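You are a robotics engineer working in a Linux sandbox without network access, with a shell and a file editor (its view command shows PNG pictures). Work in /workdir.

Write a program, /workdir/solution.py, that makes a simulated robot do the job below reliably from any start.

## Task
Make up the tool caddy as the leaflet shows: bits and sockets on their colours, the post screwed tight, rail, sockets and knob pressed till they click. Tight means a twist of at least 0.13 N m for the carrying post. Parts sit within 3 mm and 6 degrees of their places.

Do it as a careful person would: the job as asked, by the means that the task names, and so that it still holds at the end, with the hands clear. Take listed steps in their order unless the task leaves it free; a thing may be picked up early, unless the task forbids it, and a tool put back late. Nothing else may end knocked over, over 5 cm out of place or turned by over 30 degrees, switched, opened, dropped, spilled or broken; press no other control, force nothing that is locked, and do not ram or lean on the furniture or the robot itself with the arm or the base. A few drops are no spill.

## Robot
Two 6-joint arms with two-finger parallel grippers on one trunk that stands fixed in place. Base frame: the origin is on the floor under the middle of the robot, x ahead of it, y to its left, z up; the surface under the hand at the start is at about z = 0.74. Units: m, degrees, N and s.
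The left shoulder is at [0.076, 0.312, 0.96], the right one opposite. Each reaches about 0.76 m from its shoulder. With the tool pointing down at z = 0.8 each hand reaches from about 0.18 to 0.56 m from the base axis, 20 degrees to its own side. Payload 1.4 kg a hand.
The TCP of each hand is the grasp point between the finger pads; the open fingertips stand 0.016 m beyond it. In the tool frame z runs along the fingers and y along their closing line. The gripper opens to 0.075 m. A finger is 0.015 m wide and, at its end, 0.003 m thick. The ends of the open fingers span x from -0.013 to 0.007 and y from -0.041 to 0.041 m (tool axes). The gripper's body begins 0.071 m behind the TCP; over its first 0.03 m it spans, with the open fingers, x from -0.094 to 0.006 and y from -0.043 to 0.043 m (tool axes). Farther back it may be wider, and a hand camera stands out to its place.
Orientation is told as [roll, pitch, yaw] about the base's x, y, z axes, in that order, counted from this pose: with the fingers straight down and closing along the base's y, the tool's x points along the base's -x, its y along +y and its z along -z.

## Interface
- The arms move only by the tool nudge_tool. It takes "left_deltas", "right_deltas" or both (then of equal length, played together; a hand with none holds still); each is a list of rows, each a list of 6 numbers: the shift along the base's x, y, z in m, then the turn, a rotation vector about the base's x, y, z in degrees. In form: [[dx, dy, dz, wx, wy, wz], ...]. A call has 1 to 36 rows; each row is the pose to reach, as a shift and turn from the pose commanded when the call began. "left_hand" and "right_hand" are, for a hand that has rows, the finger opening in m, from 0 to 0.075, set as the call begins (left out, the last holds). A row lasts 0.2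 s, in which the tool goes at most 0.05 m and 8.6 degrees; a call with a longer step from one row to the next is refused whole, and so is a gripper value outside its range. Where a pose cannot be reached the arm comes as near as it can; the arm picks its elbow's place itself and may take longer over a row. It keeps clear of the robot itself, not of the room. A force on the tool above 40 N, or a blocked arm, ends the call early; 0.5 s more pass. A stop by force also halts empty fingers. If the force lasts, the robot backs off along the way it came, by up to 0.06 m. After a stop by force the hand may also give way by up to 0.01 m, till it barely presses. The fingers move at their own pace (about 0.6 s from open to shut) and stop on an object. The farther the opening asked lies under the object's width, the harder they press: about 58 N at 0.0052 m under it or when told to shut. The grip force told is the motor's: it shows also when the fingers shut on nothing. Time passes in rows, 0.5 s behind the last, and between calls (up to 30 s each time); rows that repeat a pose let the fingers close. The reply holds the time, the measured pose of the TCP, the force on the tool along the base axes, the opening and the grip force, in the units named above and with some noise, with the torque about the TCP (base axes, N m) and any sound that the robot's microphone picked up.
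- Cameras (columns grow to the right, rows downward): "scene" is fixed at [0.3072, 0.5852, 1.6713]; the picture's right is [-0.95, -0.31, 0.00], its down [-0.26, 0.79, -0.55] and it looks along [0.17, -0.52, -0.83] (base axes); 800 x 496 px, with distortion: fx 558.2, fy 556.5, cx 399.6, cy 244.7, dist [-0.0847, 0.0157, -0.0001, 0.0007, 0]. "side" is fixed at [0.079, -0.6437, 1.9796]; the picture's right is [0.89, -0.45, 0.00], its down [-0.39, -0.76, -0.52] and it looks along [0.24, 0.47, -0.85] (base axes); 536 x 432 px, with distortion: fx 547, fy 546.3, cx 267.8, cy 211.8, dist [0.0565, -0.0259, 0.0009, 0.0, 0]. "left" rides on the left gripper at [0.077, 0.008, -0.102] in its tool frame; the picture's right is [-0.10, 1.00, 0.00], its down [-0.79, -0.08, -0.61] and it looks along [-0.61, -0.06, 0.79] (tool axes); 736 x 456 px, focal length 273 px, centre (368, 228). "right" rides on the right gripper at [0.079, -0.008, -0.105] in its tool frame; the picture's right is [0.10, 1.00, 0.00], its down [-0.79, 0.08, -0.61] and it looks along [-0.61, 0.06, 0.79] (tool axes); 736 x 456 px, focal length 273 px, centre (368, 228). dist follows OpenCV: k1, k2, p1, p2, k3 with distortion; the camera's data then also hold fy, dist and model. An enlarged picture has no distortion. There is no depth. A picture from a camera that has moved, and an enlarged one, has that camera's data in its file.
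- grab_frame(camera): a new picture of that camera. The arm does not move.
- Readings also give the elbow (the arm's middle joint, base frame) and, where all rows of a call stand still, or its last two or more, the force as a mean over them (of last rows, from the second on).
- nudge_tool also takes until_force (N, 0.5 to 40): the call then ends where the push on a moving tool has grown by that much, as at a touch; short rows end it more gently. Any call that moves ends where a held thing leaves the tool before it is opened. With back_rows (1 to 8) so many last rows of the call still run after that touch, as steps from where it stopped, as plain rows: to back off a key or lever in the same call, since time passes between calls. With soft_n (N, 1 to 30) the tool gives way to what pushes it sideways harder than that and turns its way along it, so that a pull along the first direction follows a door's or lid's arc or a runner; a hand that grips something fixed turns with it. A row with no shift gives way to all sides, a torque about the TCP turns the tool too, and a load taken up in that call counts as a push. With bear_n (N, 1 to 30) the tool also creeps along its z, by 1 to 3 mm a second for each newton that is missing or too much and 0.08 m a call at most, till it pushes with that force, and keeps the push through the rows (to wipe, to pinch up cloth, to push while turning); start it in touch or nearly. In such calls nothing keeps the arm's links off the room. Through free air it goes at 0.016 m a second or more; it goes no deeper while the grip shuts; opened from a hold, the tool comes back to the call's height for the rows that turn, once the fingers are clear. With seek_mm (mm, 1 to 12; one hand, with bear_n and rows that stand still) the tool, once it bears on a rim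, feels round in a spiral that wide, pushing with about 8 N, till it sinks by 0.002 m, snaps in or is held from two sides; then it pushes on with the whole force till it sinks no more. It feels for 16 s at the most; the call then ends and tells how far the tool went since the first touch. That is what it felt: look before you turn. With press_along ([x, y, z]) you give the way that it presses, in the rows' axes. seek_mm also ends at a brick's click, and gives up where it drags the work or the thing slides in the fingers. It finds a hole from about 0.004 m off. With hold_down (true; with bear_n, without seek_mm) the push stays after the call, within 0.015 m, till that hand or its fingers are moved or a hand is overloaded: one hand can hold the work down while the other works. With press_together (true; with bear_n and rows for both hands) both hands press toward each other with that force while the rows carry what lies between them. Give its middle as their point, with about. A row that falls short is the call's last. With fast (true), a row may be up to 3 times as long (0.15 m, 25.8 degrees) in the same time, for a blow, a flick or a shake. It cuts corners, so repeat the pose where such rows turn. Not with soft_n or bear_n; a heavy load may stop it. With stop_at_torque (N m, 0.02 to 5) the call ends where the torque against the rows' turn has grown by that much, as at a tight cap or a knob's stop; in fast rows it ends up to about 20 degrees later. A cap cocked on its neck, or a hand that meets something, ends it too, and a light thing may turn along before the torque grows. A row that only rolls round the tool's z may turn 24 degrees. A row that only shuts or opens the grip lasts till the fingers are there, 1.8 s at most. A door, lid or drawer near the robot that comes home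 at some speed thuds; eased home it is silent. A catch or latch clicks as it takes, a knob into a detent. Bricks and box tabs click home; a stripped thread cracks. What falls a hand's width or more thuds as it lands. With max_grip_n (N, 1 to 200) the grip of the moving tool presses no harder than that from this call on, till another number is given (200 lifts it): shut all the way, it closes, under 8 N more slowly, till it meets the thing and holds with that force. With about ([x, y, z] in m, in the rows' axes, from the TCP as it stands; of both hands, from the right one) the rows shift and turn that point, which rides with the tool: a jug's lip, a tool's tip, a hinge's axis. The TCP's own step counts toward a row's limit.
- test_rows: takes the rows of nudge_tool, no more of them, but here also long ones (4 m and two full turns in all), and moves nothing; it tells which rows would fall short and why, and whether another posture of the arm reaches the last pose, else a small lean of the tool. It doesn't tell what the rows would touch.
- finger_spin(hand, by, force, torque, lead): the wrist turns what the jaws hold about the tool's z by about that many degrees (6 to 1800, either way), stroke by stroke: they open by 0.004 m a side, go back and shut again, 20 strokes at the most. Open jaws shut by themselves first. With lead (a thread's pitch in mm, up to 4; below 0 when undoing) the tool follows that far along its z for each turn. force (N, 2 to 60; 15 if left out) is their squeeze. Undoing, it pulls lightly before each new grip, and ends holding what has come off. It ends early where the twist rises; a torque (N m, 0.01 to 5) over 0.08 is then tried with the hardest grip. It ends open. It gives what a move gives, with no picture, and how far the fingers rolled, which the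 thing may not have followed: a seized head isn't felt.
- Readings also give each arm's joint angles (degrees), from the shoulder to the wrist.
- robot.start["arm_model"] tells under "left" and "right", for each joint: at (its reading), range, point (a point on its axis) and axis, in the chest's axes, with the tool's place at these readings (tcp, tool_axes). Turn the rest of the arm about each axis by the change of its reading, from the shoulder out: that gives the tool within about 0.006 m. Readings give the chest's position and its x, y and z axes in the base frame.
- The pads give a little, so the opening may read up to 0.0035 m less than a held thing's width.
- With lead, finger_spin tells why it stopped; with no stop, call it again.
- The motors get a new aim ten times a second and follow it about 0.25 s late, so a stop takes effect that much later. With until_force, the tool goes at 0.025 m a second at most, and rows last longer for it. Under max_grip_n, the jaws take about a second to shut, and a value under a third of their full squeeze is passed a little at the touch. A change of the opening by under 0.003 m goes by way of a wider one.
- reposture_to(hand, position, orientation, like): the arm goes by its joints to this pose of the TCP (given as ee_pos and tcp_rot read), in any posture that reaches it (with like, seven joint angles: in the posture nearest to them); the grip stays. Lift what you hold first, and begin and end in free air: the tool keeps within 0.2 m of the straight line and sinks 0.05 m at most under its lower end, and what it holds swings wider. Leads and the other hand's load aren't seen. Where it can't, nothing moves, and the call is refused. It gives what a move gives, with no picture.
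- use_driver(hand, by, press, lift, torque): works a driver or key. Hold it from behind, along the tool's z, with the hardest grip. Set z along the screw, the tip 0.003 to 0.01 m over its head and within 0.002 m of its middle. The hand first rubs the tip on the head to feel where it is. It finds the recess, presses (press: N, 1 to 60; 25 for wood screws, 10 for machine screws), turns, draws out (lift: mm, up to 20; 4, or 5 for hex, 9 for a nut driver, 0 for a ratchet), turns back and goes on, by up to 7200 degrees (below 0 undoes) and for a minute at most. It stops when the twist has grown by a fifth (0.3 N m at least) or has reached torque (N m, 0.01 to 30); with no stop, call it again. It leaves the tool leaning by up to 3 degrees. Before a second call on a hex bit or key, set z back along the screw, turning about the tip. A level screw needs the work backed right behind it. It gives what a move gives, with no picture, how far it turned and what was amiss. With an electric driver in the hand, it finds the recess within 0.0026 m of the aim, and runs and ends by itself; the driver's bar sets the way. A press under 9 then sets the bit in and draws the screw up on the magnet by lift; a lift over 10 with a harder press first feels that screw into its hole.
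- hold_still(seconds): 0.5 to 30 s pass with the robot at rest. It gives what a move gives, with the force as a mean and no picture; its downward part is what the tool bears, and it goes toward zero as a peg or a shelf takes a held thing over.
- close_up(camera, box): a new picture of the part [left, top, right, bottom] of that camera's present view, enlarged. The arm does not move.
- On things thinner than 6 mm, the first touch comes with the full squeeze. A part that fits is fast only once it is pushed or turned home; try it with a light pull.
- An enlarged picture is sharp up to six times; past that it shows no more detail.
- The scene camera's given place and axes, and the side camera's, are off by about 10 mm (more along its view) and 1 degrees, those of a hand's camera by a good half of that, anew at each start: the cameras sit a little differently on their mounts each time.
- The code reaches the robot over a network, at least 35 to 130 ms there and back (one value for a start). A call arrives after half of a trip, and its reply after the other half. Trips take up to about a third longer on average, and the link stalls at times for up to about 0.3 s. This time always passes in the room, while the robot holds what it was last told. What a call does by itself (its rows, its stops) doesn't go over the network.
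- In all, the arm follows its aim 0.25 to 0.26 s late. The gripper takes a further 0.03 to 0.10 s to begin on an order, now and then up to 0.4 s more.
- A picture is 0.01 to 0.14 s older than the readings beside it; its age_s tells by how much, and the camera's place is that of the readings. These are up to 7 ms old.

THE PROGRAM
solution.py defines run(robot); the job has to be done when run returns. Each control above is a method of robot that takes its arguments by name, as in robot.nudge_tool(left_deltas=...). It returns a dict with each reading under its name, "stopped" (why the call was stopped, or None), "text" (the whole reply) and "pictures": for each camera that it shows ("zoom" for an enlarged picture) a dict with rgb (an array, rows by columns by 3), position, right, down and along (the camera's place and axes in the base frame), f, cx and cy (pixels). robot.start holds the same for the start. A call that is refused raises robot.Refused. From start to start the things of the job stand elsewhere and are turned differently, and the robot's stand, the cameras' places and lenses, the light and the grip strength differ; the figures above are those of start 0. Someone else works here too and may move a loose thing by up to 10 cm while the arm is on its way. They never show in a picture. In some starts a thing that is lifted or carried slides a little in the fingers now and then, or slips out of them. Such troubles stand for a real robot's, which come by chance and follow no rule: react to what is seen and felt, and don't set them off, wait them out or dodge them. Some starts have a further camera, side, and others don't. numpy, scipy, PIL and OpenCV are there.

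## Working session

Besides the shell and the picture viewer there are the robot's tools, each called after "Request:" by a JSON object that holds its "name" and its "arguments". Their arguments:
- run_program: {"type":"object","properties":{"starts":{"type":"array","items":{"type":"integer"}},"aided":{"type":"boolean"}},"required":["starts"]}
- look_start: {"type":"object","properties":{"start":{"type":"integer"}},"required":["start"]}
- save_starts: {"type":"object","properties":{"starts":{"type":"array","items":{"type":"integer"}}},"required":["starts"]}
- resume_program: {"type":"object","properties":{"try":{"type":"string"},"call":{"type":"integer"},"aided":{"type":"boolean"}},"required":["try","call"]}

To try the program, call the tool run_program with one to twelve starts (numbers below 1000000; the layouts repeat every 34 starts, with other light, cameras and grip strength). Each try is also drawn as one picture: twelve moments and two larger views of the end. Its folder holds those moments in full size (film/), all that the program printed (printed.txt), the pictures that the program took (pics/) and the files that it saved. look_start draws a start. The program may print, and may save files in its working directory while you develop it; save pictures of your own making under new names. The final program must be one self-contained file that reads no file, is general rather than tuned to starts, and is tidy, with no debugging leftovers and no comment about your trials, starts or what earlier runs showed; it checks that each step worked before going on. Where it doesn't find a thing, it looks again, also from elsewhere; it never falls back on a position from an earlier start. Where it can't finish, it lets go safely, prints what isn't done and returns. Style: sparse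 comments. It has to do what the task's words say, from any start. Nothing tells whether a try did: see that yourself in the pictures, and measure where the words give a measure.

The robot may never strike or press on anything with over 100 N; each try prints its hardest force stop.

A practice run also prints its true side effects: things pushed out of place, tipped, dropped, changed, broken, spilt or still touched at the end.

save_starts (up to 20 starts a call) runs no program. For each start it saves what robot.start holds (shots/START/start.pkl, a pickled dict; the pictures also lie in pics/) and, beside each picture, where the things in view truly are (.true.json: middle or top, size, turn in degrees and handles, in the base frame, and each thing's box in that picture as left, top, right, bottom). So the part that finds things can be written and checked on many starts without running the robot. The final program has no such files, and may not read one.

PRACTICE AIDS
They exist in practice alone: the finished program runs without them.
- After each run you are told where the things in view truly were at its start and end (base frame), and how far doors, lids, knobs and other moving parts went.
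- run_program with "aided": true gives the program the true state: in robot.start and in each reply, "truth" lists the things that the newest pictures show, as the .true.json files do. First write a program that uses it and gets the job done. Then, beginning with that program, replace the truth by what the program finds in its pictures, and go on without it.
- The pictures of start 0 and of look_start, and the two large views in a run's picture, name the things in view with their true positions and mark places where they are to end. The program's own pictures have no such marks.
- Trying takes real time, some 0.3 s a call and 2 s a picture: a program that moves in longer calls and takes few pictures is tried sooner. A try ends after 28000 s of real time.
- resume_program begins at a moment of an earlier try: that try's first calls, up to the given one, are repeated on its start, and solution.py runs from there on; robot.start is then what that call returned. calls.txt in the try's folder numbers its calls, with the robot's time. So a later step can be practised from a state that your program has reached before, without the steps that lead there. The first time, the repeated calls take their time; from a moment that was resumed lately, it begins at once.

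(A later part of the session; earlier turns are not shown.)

```bash
cd /workdir && wc -l src/*.py && cat src/parts.py
```

```text
   157 src/arm.py
   101 src/calib.py
    30 src/debug.py
   632 src/job.py
   136 src/kin.py
   130 src/parts.py
   276 src/plan.py
   131 src/shapes.py
   268 src/vision.py
   340 src/world.py
  2201 total
import numpy as np
from shapes import *

DECK = 16.0
SOCKET_R = dict(zip(COLOURS, (8.5, 9.0, 9.6, 10.9, 12.0, 13.0)))
SOCKET_X = dict(zip(COLOURS, np.arange(-2.5, 3) * 36.4))
BIT_X = dict(zip(COLOURS, np.arange(-3.5, 4) * 22.0))
RAIL_Y, HOLDER_Y, POST_Y, DRIVER_Y, LEVEL_X = -14.0, -62.0, 28.0, 70.0, -72.0
PIN_X = (-72.8, 36.4)


def pocket(x, y, half_x, half_y, gap):
    walls = []
    for s in (-1, 1):
        walls.append(box(*sorted((x + s * half_x, x + s * (half_x + 2.5))), y - half_y, y + half_y, DECK, DECK + 7, 'teal', 0))
        for t in (-1, 1):
            walls.append(box(*sorted((x + s * gap, x + s * (half_x + 2.5))), *sorted((y + t * half_y, y + t * (half_y + 2.5))),
                             DECK, DECK + 7, 'teal', 0))
    return walls


def base_solids():
    solids = [box(-125, 125, -98, 98, 0, DECK, 'teal', 0.3, 1.3)]
    solids += [disc(x, -87, DECK + 0.1, 5.5, colour) for colour, x in BIT_X.items()]
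    solids += [box(-104, 104, y - 0.6, y + 0.6, DECK, DECK + 0.1, 'white') for y in (RAIL_Y - 13, RAIL_Y + 13)]
    solids += [box(x - 0.6, x + 0.6, RAIL_Y - 11, RAIL_Y + 11, DECK, DECK + 0.1, 'white') for x in (-106, 106)]
    solids += pocket(0, HOLDER_Y, 96, 13, 20) + pocket(LEVEL_X, POST_Y, 38.3, 8.8, 14)
    solids += [lathe([(DECK, r), (DECK + h, r)], 'steel', x, y, 0, 8) for x, y, r, h in
               ((0, POST_Y, 4, 12), (PIN_X[0], RAIL_Y, 3, 8), (PIN_X[1], RAIL_Y, 3, 8))]
    for s in (-1, 1):
        solids.append(box(*sorted((s * 104.5, s * 107.5)), DRIVER_Y - 12, DRIVER_Y + 12, DECK, DECK + 17, 'teal', 0))
        solids += [box(x - 5, x + 5, *sorted((DRIVER_Y + s * w, DRIVER_Y + s * (w + 2.5))), DECK, DECK + h, 'teal', 0)
                   for x, w, h in ((-83, 19, 12.5), (-13, 19, 12.5), (35, 5.5, 17))]
    return solids


def rail_solids():
    solids = [box(-105, 105, -12, 12, 0, 10, 'black', 0.7, 0.5)]
    solids += [lathe([(10, 4.4), (17.9, 4.4), (19, 3.3)], colour, x, sides=16) for colour, x in SOCKET_X.items()]
    return solids


def holder_solids():
    solids = [box(-95, 95, -12, 12, 0, 20, 'grey', 0.5, 0.4)]
    for colour, x in BIT_X.items():
        solids += [disc(x, 0, 20.1, 7.75, colour), disc(x, 0, 20.2, 5, 'mixed', 0)]
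    return solids


def level_solids():
    return [box(-37.5, 37.5, -8, 8, 0, 22, 'amber', 1, 0.9), box(-15, 15, -5.5, 5.5, 22, 22.1, 'mixed', 0),
            box(-13.5, 13.5, -4.3, 4.3, 22, 22.2, 'lime', 0.5), box(-15, 15, -8.1, 8.1, 6, 16, 'mixed', 0),
            box(-12, 12, -8.2, 8.2, 8, 14, 'lime', 0)]


def driver_solids():
    squash = 27 / 35
    return [lying([(-102.5, 4), (-100, 10), (-95, 14), (-88, 16)], 'mint', 13.5, squash),
            lying([(-88, 16), (-78, 17.2), (-60, 17.5), (-45, 17), (-30, 14.5)], 'mixed', 13.5, squash),
            lying([(-30, 14.5), (-20, 13.8), (-6, 14.6)], 'black', 13.5, squash),
            lying([(-6, 15), (0, 15)], 'mint', 13.5, squash),
            lying([(0, 3.2), (62, 3.2)], 'steel', 13.5), lying([(62, 5), (102.5, 5)], 'steel', 13.5)]


def post_solids():
    return [lathe([(0, 11), (13, 11), (18, 9)], 'steel', trust=0.6), lathe([(18, 9), (60, 9)], 'steel'),
            lathe([(60, 9), (62, 11.3), (89, 11.3), (90, 10.3)], 'steel'), lathe([(90, 4.5), (99, 4.5), (100, 3.5)], 'steel')]


def knob_solids():
    return [lathe([(0, 12), (13, 12)], 'brick', trust=0.6),
            lathe([(13, 17.5), (14.5, 19), (23.3, 19), (25, 17.75), (28.3, 10)], 'brick', sides=32)]


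def socket_solids(colour):
    r = SOCKET_R[colour]
    return [lathe([(0, r), (6, r)], 'steel', trust=0.4), lathe([(6, r + 0.1), (20, r + 0.1)], colour),
            lathe([(20, r), (27, r), (28, r - 0.8)], 'steel', trust=0.7)]


def bit_solids(colour):
    return [lathe([(0, 3.4), (18, 3.4)], 'steel', trust=0.5, sides=12),
            lathe([(18, 4), (19, 4.65), (35, 4.65), (36, 4)], colour, sides=16),
            lathe([(36, 3), (41, 3), (50, 1.5)], 'steel', trust=0, sides=8)]


def block_solids():
    return [box(-70.5, 70.5, -37.5, 37.5, 0, 13, 'wood', 1, 0.5)]


def tray_solids():
    solids = [box(-126, 126, -116, 116, 0, 4, 'tray', 0)]
    for s in (-1, 1):
        solids += [box(*sorted((s * 123, s * 128.5)), -114, 114, 0, 13, 'tray'), box(-124, 124, *sorted((s * 112.5, s * 118)), 0, 13, 'tray')]
    return solids


def finger_solids(side):
    sections = [(16, -5, 3), (0, -20, 5), (-14, -35, 7.5), (-50, -88, 22), (-71, -90, 22)]
    return [([(x, side * y, z) for z, back, thick in pair for x in (back, 5) for y in (0, thick)], 'dark', 0)
            for pair in zip(sections, sections[1:])]


def palm_solids():
    return [box(-94, 6, -44, 44, -101, -68, 'dark', 0), box(-85, 0, -40, 40, -250, -101, 'dark', 0)]


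def camera_solids():
    return [box(68, 102, -24, 24, -128, -95, 'dark', 0, 5), box(0, 70, -14, 14, -128, -104, 'dark', 0)]


def across(xs, y, zs, width, heading=0):
    """Grips as (x, y, z, heading, width), from both ends."""
    return [(x, y, z, heading + flip, width) for x in xs for z in zs for flip in (0, 180)]


def around(zs, width):
    return [(0, 0, z, 0, width) for z in zs]


BRIMS = {'rail': 16.5, 'driver': 20, 'knob': 25}
DRIVER_GRIPS = across((-45, -58, -70), 0, (21, 26, 31), 34.7) + across([-22], 0, (21, 26, 31), 27.8)
RAIL_GRIPS = across((0, -10, 10, -20, 20, -30, 30), 0, (18, 21), 24) + across((-18.2, 18.2), 0, [28], 8.8)
BASE_GRIPS = (across((-60, -35, 35, 60), HOLDER_Y, [33.7], 31) + across((LEVEL_X - 25, LEVEL_X + 25), POST_Y, [33.7], 22.6)
              + across([35], DRIVER_Y, [35], 16) + across([-13], DRIVER_Y, [35], 43) + across((-106, 106), DRIVER_Y, [35], 3, 90))


def leaflet_solids():
    return [([(x, y, z) for x in (k * 10, 250 - k * 10) for y in (-215, 215) for z in (k * 21.5, k * 21.5 + 32)], 'mixed', 0)
            for k in range(12)]
```

```bash
cd /workdir && cat src/plan.py
```

```text
import cv2
import numpy as np
from scipy.spatial import ConvexHull
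from kin import *
from world import *

MARGINS = (2, 4, 8, 16, 32)
LEANS = (-24, -16, -8, 0, 8, 16, 23, 30, 36, 42, 47)
SKEWS = [(0, 0), (0, -12), (0, 12), (0, -22), (0, 22)] + [(s * skew, r * roll) for skew, roll in ((15, 0), (30, 0), (42, 0), (30, 12), (42, 12), (42, 22))
                    for s in (-1, 1) for r in ((-1, 1) if roll else (0,))]
NO = -1e3


def skin(solids, spacing):
    """Points all over convex solids, about so many mm apart."""
    found = []
    for points in solids:
        for a, b, c in points[ConvexHull(points).simplices]:
            n = int(max(np.linalg.norm(e) for e in (a - b, b - c, c - a)) / (spacing * MM)) + 1
            found += [(i * a + j * b + (n - i - j) * c) / n for i in range(n + 1) for j in range(n + 1 - i)]
    found = np.array(found)
    corners = np.concatenate(solids)
    found = np.concatenate([corners, found])
    return found[np.unique((found / (spacing * MM)).round(), axis=0, return_index=True)[1]]


TIPS = [skin(finger.solids[:2], 3) for finger in FINGERS]
ROOTS = [skin(finger.solids[2:], 10) for finger in FINGERS]
BODY = np.concatenate([skin(PALM.solids, 18), skin(Shape(camera_solids()).solids, 12)])
SIGHT = np.linspace(0.25, 0.9, 8)[:, None] * (0.077, 0, -0.102)


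def apart(pair, opening):
    return np.concatenate([points + (0, side * opening / 2, 0) for points, side in zip(pair, (1, -1))])


class Relief:
    """Heights over the table in mm, widened by several margins."""

    def __init__(self, things, widest=16):
        height = np.zeros((np.diff(AREA, axis=0)[0] / MM).astype(int), np.uint8)
        solids = [put(thing.pose, points) for thing in things for points in thing.shape.solids]
        for points in sorted(solids, key=lambda p: p[:, 2].max()):
            corners = cv2.convexHull(((points[:, 1::-1] - AREA[0, ::-1]) / MM * 8).astype(np.int32))
            cv2.fillConvexPoly(height, corners, int(np.clip((points[:, 2].max() - TABLE) / MM + 0.5, 0, 255)), shift=3)
        self.maps, done = {}, 0.8
        for margin in MARGINS[:MARGINS.index(widest) + 1]:
            size = 2 * int(round(margin - done)) + 1
            self.maps[margin] = height = cv2.dilate(height, cv2.getStructuringElement(cv2.MORPH_ELLIPSE if margin < 32 else cv2.MORPH_RECT, (size, size)))
            done = margin

    def under(self, points, margin):
        height = self.maps[margin]
        i, j = (np.clip((points[..., k] - AREA[0, k]) / MM + 0.5, 0, height.shape[k] - 1).astype(np.int32) for k in (0, 1))
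        return height[i, j]

    def gaps(self, poses, points, *margins):
        """For each margin and pose, how far (mm) the lowest of the points stays over the relief."""
        points = put(poses.astype(np.float32), points.astype(np.float32))
        height = (points[..., 2] - TABLE) / MM
        return [(height - self.under(points, margin)).min(-1) for margin in margins]


def rate(arm, poses, openings, relief):
    """How good each pose of the hand is, for reach and for clearance."""
    shape, poses, openings = poses.shape[:-2], poses.reshape(-1, 4, 4), np.broadcast_to(openings, poses.shape[:-2]).ravel()
    merit, k = np.full(len(poses), NO), np.flatnonzero(poses[:, 2, 2] < -0.6)
    room = np.minimum(arm.room(poses[k]), arm.room(raised(poses[k], 0.06)))
    k, room = k[room > 0.03], room[room > 0.03]
    tilt = np.arccos(np.minimum(-poses[k, 2, 2], 1))
    merit[k] = -2.2 * tilt ** 2 - 4 * np.maximum(0.3 - room, 0) - 0.05 * abs(arm.joints(poses[k])[:, 5])
    for pose in arm.shunned:
        merit[k] -= 1.5 * (np.linalg.norm(poses[k, :2, 3] - pose[:2, 3], axis=1) < 0.02) * ((poses[k, :3, :3] * pose[:3, :3]).sum((1, 2)) > 2.9)
    for opening in np.unique(openings[k]):
        j = k[openings[k] == opening]
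        tight, fair, wide = (gap > 0.8 for gap in relief.gaps(poses[j], apart(TIPS, opening), 2, 4, 8))
        merit[j] += np.where(tight, -1.2 * ~fair - 0.4 * ~wide, NO)
        j = j[tight]
        near, far = relief.gaps(poses[j], np.concatenate([apart(ROOTS, opening), BODY]), 8, 16)
        merit[j] += np.where(near > 4, -0.8 * (far < 12) - 2.5 * (relief.gaps(poses[j], SIGHT, 8)[0] < -18), NO)
    return np.maximum(merit, NO).reshape(shape)


class Holds:
    """The ways to hold a thing: poses of the hand in the thing's frame, each in several turns about its z."""

    def __init__(self, thing):
        x0, _, z0, _, width0 = thing.grips[0]
        ways = [(*grip, lean, 0) for grip in thing.grips for lean in LEANS]
        if not thing.upright and not thing.turns:
            waist = thing.shape.middle[2] / MM + 2 + 8 * (thing.name == 'post')
            ways += [(0, 0, waist, 0, width0, lean, back) for lean in (40, 46, 52, 90, 128, 134, 140, 180) for back in (3, 7, 11, 13.5, 16)]
        else:
            ways += [(x, y, z0 + dz, heading, width, lean, 11) for x, y, z, heading, width in thing.grips if z == z0 and thing.name != 'base'
                     for dz in (-5, -1.5, 2) for lean in (44, 49, 54) if z0 + dz < thing.brim]
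        x, y, z, heading, width, lean, back = np.array(ways).T
        self.poses = frame(aim(np.radians(heading), np.radians(lean)), np.c_[x, y, z] * MM) @ frame(None, back[:, None] * (0, 0, -MM))
        self.widths = width * MM
        self.costs = abs(x - x0) / 40 + back / 8 + 0.6 * (np.maximum(z - z0, 0) / 8) ** 1.5 + 3 * (width < width0 / 2) * (thing.name != 'base')
        self.spins = frame(rot(2, np.arange(thing.turns or 36) * 2 * np.pi / (thing.turns or 36)))

    def at(self, pose):
        return pose @ self.spins @ self.poses[:, None]

    def rate(self, arms, pose, play, relief):
        """Merits by arm, hold and turn, with the fingers this much wider than the thing."""
        return np.array([rate(arm, self.at(pose), self.widths[:, None] + play, relief) for arm in arms])


def footprint(thing):
    return skin(thing.shape.solids, 8)


def resting_places(world, thing, arms, relief, towards, keep_off=None):
    """Free, level places to put a thing down, handy for one arm or both."""
    xy = cells(0.02).reshape(-1, 2)
    reach = np.array([np.hypot(xy[:, 0] - 0.06, xy[:, 1] - ARM_Y[arm.hand]) for arm in arms])
    good = (xy[:, 0] > 0.235) & (abs(xy[:, 1]) < 0.5) & (reach.min(0) < 0.5) & world.table[::5, ::5].ravel()
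    xy, reach = xy[good], reach[:, good]
    places = np.c_[xy, world.floor(np.c_[xy, np.full(len(xy), TABLE)])]
    unhandy = np.maximum(abs(reach - 0.38) - 0.05, 0) * 10
    detour = np.linalg.norm(xy - towards[:2], axis=1) + np.linalg.norm(xy - thing.middle[:2], axis=1)
    crowding = 0.01 * np.minimum(cv2.blur(relief.maps[16], (90, 90))[::20, ::20].ravel()[good], 30)
    points, found = footprint(thing), []
    rests = list(thing.rests(not thing.upright and not thing.turns))[:2]
    for rest in np.concatenate([r[::max(len(r) * max(thing.turns, 1) // 12, 1)] for r in rests]):
        poses = frame(None, places - put(rest, thing.shape.middle) * (1, 1, 0)) @ rest
        spots = put(poses, points)
        free = (relief.under(spots, 16) == ((places[:, 2:] - TABLE) / MM).round()).all(1) & (places[:, 2] < TABLE + 0.01)
        free &= spots[..., 0].min(1) > 0.2
        if keep_off is not None:
            free &= (keep_off.under(spots, 16) == 0).all(1)
        for cost in (*unhandy, unhandy.max(0)):
            cost = np.where(free, cost + detour + crowding, np.inf)
            for _ in range(1 if thing.turns or len(rests) > 1 else 3):
                if np.isfinite(cost.min()):
                    found.append(poses[cost.argmin()])
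                    cost[np.linalg.norm(xy - xy[cost.argmin()], axis=1) < 0.08] = np.inf
    return found


class Step:
    """One arm takes a thing with the hand at `grasp` and sets it at `target`, holding it as `hold`."""

    def __init__(self, merit, arm, grasp, opening, hold, width, target, final):
        self.merit, self.arm, self.grasp, self.opening = merit, arm, grasp, opening
        self.hold, self.width, self.target, self.final = hold, width, target, final


def pick_options(thing, holds, arms, relief, bare, rough):
    """By arm and hold: the best merit, the hand's pose and its opening. A rough pick turns a bar as the fingers shut."""
    poses, openings, costs = [holds.at(thing.pose)], [holds.widths + 0.016], [0]
    for skew, roll in np.radians(SKEWS[1:]) if rough else [(0, 0)]:
        turned = poses[0].copy()
        turned[..., :3, :3] = rot(2, skew) @ turned[..., :3, :3] @ rot(0, roll)
        opening = holds.widths + (0.008 if not rough else 0.018 + 0.05 * abs(skew))
        turned[..., 2, 3] += abs(np.sin(roll)) * 0.022
        poses.append(turned), openings.append(np.minimum(opening, 0.075)), costs.append(0.3 + 3 * abs(skew) + 5 * abs(roll))
    poses, openings = np.stack(poses, 1), np.stack(openings, 1)
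    merit = np.array([rate(arm, poses, openings[..., None], relief) for arm in arms]) - np.array(costs)[:, None]
    k = np.nonzero(merit.max(0) > NO / 2)
    for width in np.unique(holds.widths[k[0]]):
        j = tuple(index[holds.widths[k[0]] == width] for index in k)
        swept = np.concatenate([apart(TIPS, width + more) for more in (0, 0.009, 0.018)[:2 + rough]])
        merit[(slice(None), *j)] += NO * (bare.gaps(poses[j], swept, 2)[0] < 0.8)
    if rough:
        held = poses[k] @ inv(holds.poses[k[0]])
        held = np.array([flat(*pose[:2, 3], thing.pose[2, 3], yaw_of(pose)) for pose in held]).reshape(-1, 4, 4)
        merit[(slice(None), *k)] -= 4 * (bare.gaps(held, footprint(thing), 4)[0] < -3) * (k[1] > 0)
    merit = merit.reshape(len(arms), len(poses), -1)
    best, index = merit.argmax(-1), np.arange(len(poses))
    return merit.max(-1), poses.reshape(len(poses), -1, 4, 4)[index, best], openings[index, best // len(holds.spins)]


def plan_step(world, thing, arms, keep_off=None):
    """The first step on the best way to bring a part to its seat, or with keep_off just out of the way."""
    relief, bare = Relief(world.known()), Relief(world.known(thing))
    holds, seat = Holds(thing), world.base.pose @ thing.seat
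    starts = [pick_options(thing, holds, arms, relief, bare, False)]
    ends = holds.rate(arms, seat, 0.005, bare) - holds.costs[:, None] if keep_off is None else None

    def step(merit, start, place, pose, final):
        total = start[0] + place.max(-1)
        a, h = np.unravel_index(total.argmax(), total.shape)
        target = pose @ holds.spins[place[a, h].argmax()]
        return Step(merit + total[a, h], arms[a], start[1][a, h], start[2][a, h], holds.poses[h], holds.widths[h], target, final)

    steps = [step(0, starts[0], ends, seat, True)] if keep_off is None else []
    if not steps or steps[0].merit < -3.5:
        if thing.turns and starts[0][0].max() < -2.5:
            starts.append(pick_options(thing, holds, arms, relief, bare, True))
        places = resting_places(world, thing, arms, bare, seat[:3, 3], keep_off)
        merits = np.array([holds.rate(arms, pose, 0.016, bare) - holds.costs[:, None] for pose in places])
        worth = np.zeros(len(places))
        if keep_off is None and places:
            best = merits.max(-1)
            worth = (best + ends.max(-1)).max((1, 2))
            for _ in range(2):
                onward = (best + worth[:, None, None]).max(0) - 2.5
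                worth = np.maximum(worth, (best + onward).max((1, 2)))
        steps += [step(w - 2.5, start, merit, pose, False) for start in starts for w, merit, pose in zip(worth, merits, places)]
    best = max(steps, key=lambda s: s.merit, default=None)
    return best if best and best.merit > NO / 2 else None


def plan_place(world, arm, to_seat):
    """Where the thing in the hand can go: to its seat if that is asked, else to a free place, if need be on a slant."""
    thing, hold, width = arm.grasp.thing, arm.grasp.hold, arm.grasp.width
    relief, spins = Relief(world.known()), Holds(thing).spins
    seat = world.base.pose @ thing.seat
    places = np.array(resting_places(world, thing, [arm], relief, seat[:3, 3]) + [thing.origin])
    for final, slant in [(True, 0)] * to_seat + [(False, slant) for slant in (0, 20, -20, 40, -40, 65, -65, 90, -90)]:
        tilt = rot(1, np.radians(slant))
        targets = (seat if final else places[:, None]) @ spins @ frame(tilt, (0, 0, -(thing.shape.ends @ tilt[2]).min()))
        targets = targets.reshape(-1, 4, 4)
        merit = rate(arm, targets @ hold, width + (0.005 if final else 0.016), relief)
        if merit.max() > NO / 2:
            return Step(merit.max(), arm, None, None, hold, width, targets[merit.argmax()], final)
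    return None


def plan_screw(world, arms):
    """A grip on the post from straight above, from which the wrist can turn well both ways."""
    holds, k = Holds(world.post), LEANS.index(0)
    poses, width = holds.at(world.post.pose)[k], holds.widths[k]
    room = np.array([np.min([arm.room(poses @ frame(rot(2, a))) for a in np.radians((-50, -25, 0, 25, 50))], 0) for arm in arms])
    merit = np.array([rate(arm, poses, width + 0.016, Relief(world.known())) for arm in arms]) - 4 * np.maximum(0.3 - room, 0) + NO * (room < 0.03)
    a, spin = np.unravel_index(merit.argmax(), merit.shape)
    return Step(merit.max(), arms[a], poses[spin], width + 0.016, holds.poses[k], width, None, True) if merit.max() > NO / 2 else None


def plan_drag(world, arms):
    """Where to draw the base so that all its seats are in easy reach: (step, parts in the way)."""
    base = world.base
    shifts = np.array([(x, y, 0) for x in np.arange(-0.22, 0.06, 0.01) for y in np.arange(-0.12, 0.125, 0.01)]).round(3)
    poses = frame(None, shifts) @ base.pose

    def reach(points):
        return np.array([np.hypot(points[..., 0] - 0.06, points[..., 1] - ARM_Y[arm.hand]) for arm in arms])

    stud = reach(put(poses, world.post.seat[None, :3, 3])[:, 0]).min(0)
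    cost = 6 * np.linalg.norm(shifts, axis=1) + 100 * np.maximum(stud - 0.462, 0) + 2 * shifts.any(1)
    for part in world.parts:
        far = reach(put(poses, part.seat[None, :3, 3])[:, 0])
        if part in world.bits and part.pose is not None:
            far = np.maximum(far, reach(part.middle)[:, None])
        cost += 60 * np.maximum(far.min(0) - 0.56, 0) ** 2 / 0.1
    rim = skin([np.array([(x, y, z) for x in (-0.125, 0.125) for y in (-0.098, 0.098) for z in (0, MM)])], 8)
    cost += 100 * (put(poses, rim)[..., 0].min(1) < 0.215)
    fixed, whole = Relief(world.known(base, *world.parts)), Relief(world.known(base))
    holds, options = Holds(base), []
    first = holds.rate(arms, base.pose, 0.012, Relief(world.known())).max(-1)
    loose = [part for part in world.known() if part in world.parts and not part.fitted]
    local = [put(inv(base.pose), put(part.pose, footprint(part)))[:, :2] for part in loose]
    for k in np.argsort(cost)[:150]:
        if not shifts[k].any():
            options.append((cost[k], k, []))
            continue
        swept = put(between(base.pose, poses[k], 12), rim)
        if fixed.under(swept, 2).any():
            continue
        cost[k] += 3 * fixed.under(swept, 8).any(1).mean()
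        way = put(inv(base.pose), poses[k, :3, 3])[:2] * np.linspace(0, 1, 12)[:, None, None]
        near = [(abs(p - way) - (0.125, 0.098)).max(-1).min(1) for p in local]
        blocking = [part for part, gap in zip(loose, near) if gap.min() < min(0.012, gap[0] - 0.002)]
        options.append((cost[k] + 1.5 * len(blocking), k, blocking))
    for _, k, blocking in sorted(options, key=lambda o: o[0])[:10]:
        if not shifts[k].any():
            return None, []
        total = first + np.array([np.where(arm.room(holds.at(poses[k])[:, 0]) > 0.05, 0, NO) for arm in arms])
        total -= 8 * abs(np.cross(put(base.pose, holds.poses[:, :3, 3]) - base.pose[:3, 3], shifts[k])[:, 2]) / np.linalg.norm(shifts[k])
        a, h = np.unravel_index(total.argmax(), total.shape)
        if total[a, h] > NO / 2:
            return Step(total[a, h], arms[a], base.pose @ holds.poses[h], holds.widths[h] + 0.012, holds.poses[h], holds.widths[h],
                        poses[k], False), blocking
    return None, []
```

```bash
cd /workdir && sed -n 1,330p src/job.py
```

```text
import numpy as np
from kin import *
from arm import *
from calib import *
from plan import *
from debug import *

WIDE = (108, 0, 628, 322)
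# Stations of a hand: bearing (outwards from straight ahead), reach, height and lean.
SURVEY = np.array([(25, 0.27, 0.97, 12), (-20, 0.27, 0.97, 14), (-55, 0.32, 0.97, 14),
                   (-45, 0.45, 0.97, 22), (-12, 0.43, 0.97, 22), (20, 0.43, 0.97, 22)])
VARIANTS = np.array([(0, 0, 0, 0), (14, 0.02, -0.02, 4), (6, -0.04, -0.03, -6)])
PARK = (35, 0.25, 0.96, 0)
HAND = np.concatenate([apart(TIPS, 0.02)[::6], apart(TIPS, 0.06)[::6], apart(ROOTS, 0.05), BODY])
OFFSETS = np.linspace(-4.5, 4.5, 37)
CHANCE = (1 + (OFFSETS / 2) ** 2) ** -2
TIGHT = 0.23


class Stuck(Exception):
    """The job cannot go on."""


def station(arm, bearing, reach, z, lean):
    bearing = np.radians(bearing) * np.sign(ARM_Y[arm.hand])
    return frame(aim(bearing, np.radians(lean)), (0.06 + reach * np.cos(bearing), ARM_Y[arm.hand] + reach * np.sin(bearing), z))


def levelled(pose, z=None):
    return flat(*pose[:2, 3], pose[2, 3] if z is None else z, yaw_of(pose))


class Grasp:
    """A part in the fingers; hold is the hand's pose in the part's frame."""

    def __init__(self, part, arm, step):
        hold = inv(part.pose) @ arm.pose
        spin = np.arctan2(hold[1, 1], hold[0, 1]) - np.arctan2(step.hold[1, 1], step.hold[0, 1])
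        if part.turns:
            spin = np.round(spin * part.turns / (2 * np.pi)) * 2 * np.pi / part.turns
        hold = frame(rot(2, -spin)) @ hold
        # The fingers square the part up and centre it as they shut.
        closing = step.hold[:3, 1]
        for _ in range(3):
            hold[:3, :3] = turn(np.cross(hold[:3, 1], closing)) @ hold[:3, :3]
        hold[:3, 3] -= closing * ((hold[:3, 3] - step.hold[:3, 3]) @ closing)
        self.thing, self.hold, self.width, self.opening, self.failures = part, hold, step.width, arm.opening, 0
        self.chance, self.excess = CHANCE.copy(), 0
        part.held, part.handled, part.origin, part.refuted = True, True, part.pose, []

    def lost(self, tool):
        self.thing.lose(tool @ inv(self.hold))

    def likeliest(self):
        """The offset, across the fingers, at which the seat is most likely to be."""
        return OFFSETS[np.convolve(self.chance, np.hanning(11), 'same').argmax()]

    def rule_out(self, offset):
        self.chance *= 1 - 0.65 * np.exp(-(OFFSETS - offset) ** 4)


class Approach:
    """Moves the held part about a place. Strokes are x, y, z in mm, turns in degrees and forces, in that place's axes."""

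    def __init__(self, arm, goal, start):
        self.arm, self.hold, self.clicks = arm, arm.grasp.hold, arm.clicks
        self.place, self.shift = goal @ inv(self.hold), np.zeros(2)
        free = arm.settle(self.hand(start), near=0.001, tries=3) < 0.006
        self.lead = free * (arm.order - (2 * arm.q + arm.joints(self.hand(start))) / 3)

    def hand(self, stroke):
        return self.place @ twist(np.r_[np.r_[stroke[:2] + self.shift, stroke[2]] * MM, np.radians(stroke[3:6])]) @ self.hold

    @property
    def at(self):
        return (inv(self.place) @ self.arm.pose @ inv(self.hold))[:3, 3] / MM

    @property
    def clicked(self):
        return self.arm.clicks > self.clicks

    def go(self, *strokes, **options):
        strokes = np.array(strokes, float)
        stopped = self.arm.push(np.array([self.hand(s) for s in strokes]), strokes[:, 6:] @ self.place[:3, :3].T, self.lead, **options)
        log('   go', strokes[-1, [0, 1, 2, 8]].round(1), sh(inv(self.place) @ self.arm.pose @ inv(self.hold)), 'CLICK' * self.clicked)  #dbg
        keep('go', stroke=strokes[-1], at=self.at, click=self.clicked)  #dbg
        return stopped

    def land(self, spot, rim, tilt=(0, 0)):
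        """Come down lightly on the rim; gives how far from the spot."""
        self.go(stroke(*spot, rim + 11, tilt), stroke(*spot, rim - 2, tilt), stroke(*spot, rim - 2, tilt, down=1.7))
        if self.at[2] > rim + 6:
            self.arm.grasp.excess = self.at[2] - rim
            self.arm.grasp.failures += 1
            self.lift(self.at[2])
            raise Trouble('it lands too high')
        return self.at[:2] - spot

    def hook_in(self, part):
        """Dip one corner of a bar into its pocket, slide it into the pocket's corner and lay it flat."""
        for corner in np.random.default_rng(self.arm.grasp.failures).permutation([(1, 1), (1, -1), (-1, 1), (-1, -1)] * 2)[:6]:
            roll, pitch = np.degrees(corner[::-1] * (-1.4, 2.8) * MM / part.shape.hi[1::-1])
            slide, rim, sway = 2.3 * corner, part.depth, np.degrees(MM / part.shape.hi[0])
            off = self.land(corner * (-4.5, -4), rim + 2, (roll, pitch))
            if abs(off).max() < 2.7:
                self.go(stroke(0, 0, rim - 3, (roll, pitch), slide, 2),
                        *[stroke(0, 0, rim - 4, (roll, 0), slide, 2, yaw) for yaw in (0, sway + 0.5, -sway - 0.5)],
                        stroke(0, 0, 2, (0, 0), slide / 2, 3), stroke(0, 0, 0, down=4))
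                if self.at[2] < 3:
                    return True
            self.lift(rim)
            self.shift -= 0.6 * off
        return False

    def rub_in(self, part):
        """Land beside the seat and rub across it till the part drops in, then press it home."""
        grasp, rim, sway = self.arm.grasp, part.depth - 1, 0.9 * (part.turns > 0)
        for k in range(7):
            x, side = grasp.likeliest(), (-1) ** k
            y = side * (2 + 0.6 * grasp.failures)
            off = self.land((x, -y), part.depth)
            landing = self.at
            rim = np.clip(landing[2], rim, part.depth + 2.5)
            if landing[2] > rim - 2.2:
                self.go(*[stroke(x, way * y, part.depth - 3, (0, 0), (0, 1.2 * way * side), 1.8, way * sway) for way in (1, -1)],
                        stroke(x, 0, part.depth - 3, down=2))
            if self.clicked or self.at[2] < rim - 2.2 and self.press_home(part, rim):
                return True
            grasp.rule_out((landing[0] + self.at[0]) / 2)
            self.lift(part.depth)
            self.shift -= 0.5 * off
        return False

    def press_home(self, part, rim):
        spot = np.clip(self.at[:2], -4, 4)
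        for force in (4, 8, 12, 16, 21) if part.snaps else (3, 6):
            stopped = self.go(stroke(*spot, 0, down=force), may_stop=True)
            if self.clicked:
                return True
            if stopped or self.at[2] > rim - 2.2 or not part.snaps and self.at[2] < part.rest + 1.5:
                break
        return self.at[2] < part.rest + (1.5 if part.snaps else 3)

    def lift(self, rim):
        self.go(stroke(*np.clip(self.at[:2], -6, 6), rim + 11))


def stroke(x, y, z, tilt=(0, 0), slide=(0, 0), down=0, yaw=0):
    return np.array([x, y, z, *tilt, yaw, *slide, -down])


class Job:
    def __init__(self, robot):
        self.robot, self.world = robot, World()
        self.arms = [Arm(robot, hand) for hand in ARM_Y]
        self.out, self.stale, self.tours = None, False, 0

    def look(self, arm, points=None, margin=20):
        """A picture from the hand, enlarged round the points if any are given."""
        box = WIDE
        if points is not None:
            seen = put(inv(arm.camera(arm.q)), points)
            uv = seen[:, :2] / np.maximum(seen[:, 2:], 0.03) * arm.lens[0] + arm.lens[1]
            size = 2 * arm.lens[1]
            lo, hi = np.clip(uv.min(0) - margin, 0, size), np.clip(uv.max(0) + margin, 0, size)
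            half = size / 2 * np.clip(((hi - lo) / size).max(), 0.25, 1)
            middle = np.clip((lo + hi) / 2, half, size - half)
            box = (*(middle - half), *(middle + half))
        for _ in range(3):
            before = arm.camera(arm.q)
            view = View(self.robot.close_up(camera=arm.hand, box=[int(round(v)) for v in box])['pictures']['zoom'], arm)
            if np.linalg.norm(small(inv(before) @ view.pose) * (1, 1, 1, 0.2, 0.2, 0.2)) < 0.002:
                break
            log('   still moving')  #dbg
            arm.play(arm.order[None])
        return view

    def travel(self, arm, goal, opening=None):
        """Go up, over and down to a pose, no higher than the way needs."""
        if self.out is not arm:
            self.park()
        self.out, arm.bound_for = arm, goal
        points, here, grasp = HAND, arm.true(arm.order), arm.grasp
        if grasp:
            points = np.concatenate([points, put(inv(grasp.hold), footprint(grasp.thing))])
        relief = Relief(self.world.known(), 32)
        lowest = 0.95 if self.stale else min(here[2, 3], goal[2, 3], 0.98)
        for z in np.arange(lowest, 0.99, 0.015):
            ends = [raised(pose, max(z - pose[2, 3], 0)) for pose in (here, goal)]
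            way = arm.true(np.linspace(*arm.joints(np.array(ends)), 25))
            if relief.gaps(way, points, 32)[0].min() > 28 and (arm.room(way).min() > 0 or z > 0.88):
                break
        if ends[0][2, 3] > here[2, 3] + 0.003:
            arm.line(ends[0], 0.7 if grasp else 1.0)
        arm.follow([arm.joints(ends[1])], 1.0 if grasp else 1.8, None if grasp else opening, 1)
        if ends[1][2, 3] > goal[2, 3] + 0.003:
            arm.line(goal, 0.7, rest=1)
        if np.linalg.norm(arm.miss(goal)[:3]) > 0.035:
            log('short', arm.miss(goal))  #dbg
            arm.relax()
            raise Trouble('the arm does not get there')

    def park(self):
        if self.out is not None:
            self.travel(self.out, station(self.out, *PARK), 0.0)
            self.out = None

    def views_from(self, arm, poses, points=None):
        views = []
        for pose in poses:
            self.travel(arm, pose, 0.0)
            views.append(self.look(arm, points))
        return views

    def views_round(self, point, radius, count):
        """Pictures of one place from several sides."""
        points = point + radius * np.array([(1, 0, 0), (-1, 0, 0), (0, 1, 0), (0, -1, 0)])
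        arm = min(self.arms, key=lambda arm: abs(point[1] - ARM_Y[arm.hand]) - 0.15 * (arm is self.out) + bool(arm.grasp))
        return self.views_from(arm, [arm.true(q) for q in varied_postures(arm, points, count)])

    def tour(self):
        """Pictures of the whole table, from a little elsewhere each time."""
        places = SURVEY + VARIANTS[self.tours % len(VARIANTS)]
        self.tours += 1
        arms = sorted(self.arms, key=lambda arm: arm is not self.out)
        return [view for arm in arms for view in self.views_from(arm, [station(arm, *place) for place in places])]

    def spot_base(self, views):
        """Sightings of the base, wherever it is; the best one first."""
        base = self.world.base
        guesses = sorted(((*guess_base(view, base), view) for view in views), key=lambda guess: -guess[0])
        return [seen for merit, pose, view in guesses if merit > 0.4 for seen in sight_base(view, base, pose, [3, 3, 8, 3.5, 3.5, 1.5])]

    def survey(self):
        """Calibrate both arms on the base, and find all things."""
        base = self.world.base
        for arm in self.arms:
            arm.follow([arm.joints(station(arm, *PARK))], 2, 0)
        for _ in range(3):
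            views = self.tour()
            sightings = self.spot_base(views)
            if not sightings:
                continue
            base.pose = calibrate(self.arms, sightings, levelled(sightings[0][0].pose @ sightings[0][1].pose, TABLE))
            for arm in self.arms[::-1]:
                postures = telling_postures(arm, base.pose, 8)
                near = self.views_from(arm, [arm.true(q) for q in postures], put(base.pose, base.shape.corners()))
                views, sightings = views + near, sightings + self.spot_base(near)
            self.park()
            first = sightings
            for spread in ([2, 2, 2, 0.5, 0.5, 0.5], [1, 1, 1, 0.25, 0.25, 0.25], None):
                base.pose = calibrate(self.arms, sightings, base.pose)
                for view in views:
                    view.place()
                log('sightings', [sum(view.arm is arm for view, _ in sightings) for arm in self.arms])  #dbg
                if spread:
                    sightings = [seen for view in views for seen in sight_base(view, base, base.pose, spread)]
            strays = sum(np.linalg.norm(put(view.pose @ seen.pose, DOTS) - put(base.pose, DOTS)) > 0.012 for view, seen in first)
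            log('strays', strays, len(first))  #dbg
            if strays < 4 and min(sum(view.arm is arm for view, _ in sightings) for arm in self.arms) >= 6:
                return self.world.take_stock(views)
            for arm in self.arms:
                arm.errors = SAG.copy()
        raise Stuck('the base is not to be seen clearly')

    def find_base(self, views):
        world, base = self.world, self.world.base
        found = Fit(base.pose)
        for view in world.best_views(base, base.pose, views, 3) + sorted(views, key=lambda view: -guess_base(view, base, [0])[0])[:2]:
            if found.support < 0.85:
                found = max(found, world.fit_base(view), key=lambda f: f.support - 10 / (f.count + 1))
        log('find base %.2f' % found.support, sh(inv(base.pose) @ found.pose))  #dbg
        if found.support < 0.65:
            raise Trouble('the base is not to be seen')
        world.move_base(levelled(found.pose, TABLE))

    def review(self, wanted):
        """Look over the table again, and closely where the wanted parts were last seen."""
        self.stale, views = True, []
        for part in [part for part in wanted if part.last is not None][:2]:
            views += self.views_round(np.r_[part.last[:2, 3], TABLE + 0.015], 0.05 + 0.02 * part.searches, 3)
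        views += self.tour()
        self.find_base(views)
        self.world.take_stock(views)
        self.stale = False

    def sight_caddy(self, view, about):
        """The base's pose as the hand sees it from where it now is."""
        world, was, found = self.world, self.world.base.pose, self.world.fit_base(view, about)
        log('   base %.2f %d' % (found.support, found.count), sh(inv(was) @ found.pose))  #dbg
        if found.support < 0.68:
            self.stale = True
            raise Trouble('the base is not where it was')
        world.move_base(levelled(found.pose, TABLE))
        if np.linalg.norm(put(was, about) - put(found.pose, about)) > 0.012:
            raise Trouble('the base has shifted')
        return found.pose

    def sight_part(self, part, view):
        """Correct a part's pose by a close picture, or mark the part as missing."""
        was = part.pose
        sure, pose = self.world.examine(part, was, [view], 3, 0.4)
        if sure < 0.5:
            sure, pose = max((sure + 0.05, pose), self.world.examine(part, was, [view], 8, 1), key=lambda found: found[0])
        log('   sight %.2f' % sure, sh(inv(was) @ pose))  #dbg
        if sure < 0.34 - 0.05 * len(part.refuted):
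            part.refuted.append(was)
            part.lose(was)
            raise Trouble('it is not where it was')
        part.pose = pose
        if np.linalg.norm(small(inv(was) @ pose) * (1, 1, 1, 0, 0, 0.06 * bool(part.turns))) > 0.009:
            raise Trouble('it has shifted')

    def take(self, thing, step):
        """Look at a thing from close by and shut the fingers on it."""
        arm, was = step.arm, thing.pose
        log('take', thing.name, arm.hand, '%.1f' % step.merit, 'final' if step.final else 'staging', 'tilt %.0f' % np.degrees(np.arccos(min(1, -step.grasp[2, 2]))), was[:3, 3].round(3))  #dbg
        self.travel(arm, raised(step.grasp, 0.05), step.opening)
        view = self.look(arm, put(was, thing.shape.corners()), 40)
        keep('take', name=thing.name, hand=arm.hand, pose=was)  #dbg
        if thing is self.world.base or thing.fitted:
            self.sight_caddy(view, put(inv(self.world.base.pose), step.grasp[:3, 3]) * (1, 1, 0))
        else:
            self.sight_part(thing, view)
        turned = yaw_of(thing.pose @ inv(was)) if thing.turns or not thing.upright else 0
        grasp = flat(*thing.pose[:3, 3], turned) @ frame(None, -was[:3, 3]) @ step.grasp
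        arm.settle(raised(grasp, 0.025), 0.5, 0.0015, 3)
        arm.settle(raised(grasp, 0.012), 0.3, 0.001, 3)
        if arm.settle(grasp, 0.25, 0.001) < 0.0045:
            arm.grip(0)
```

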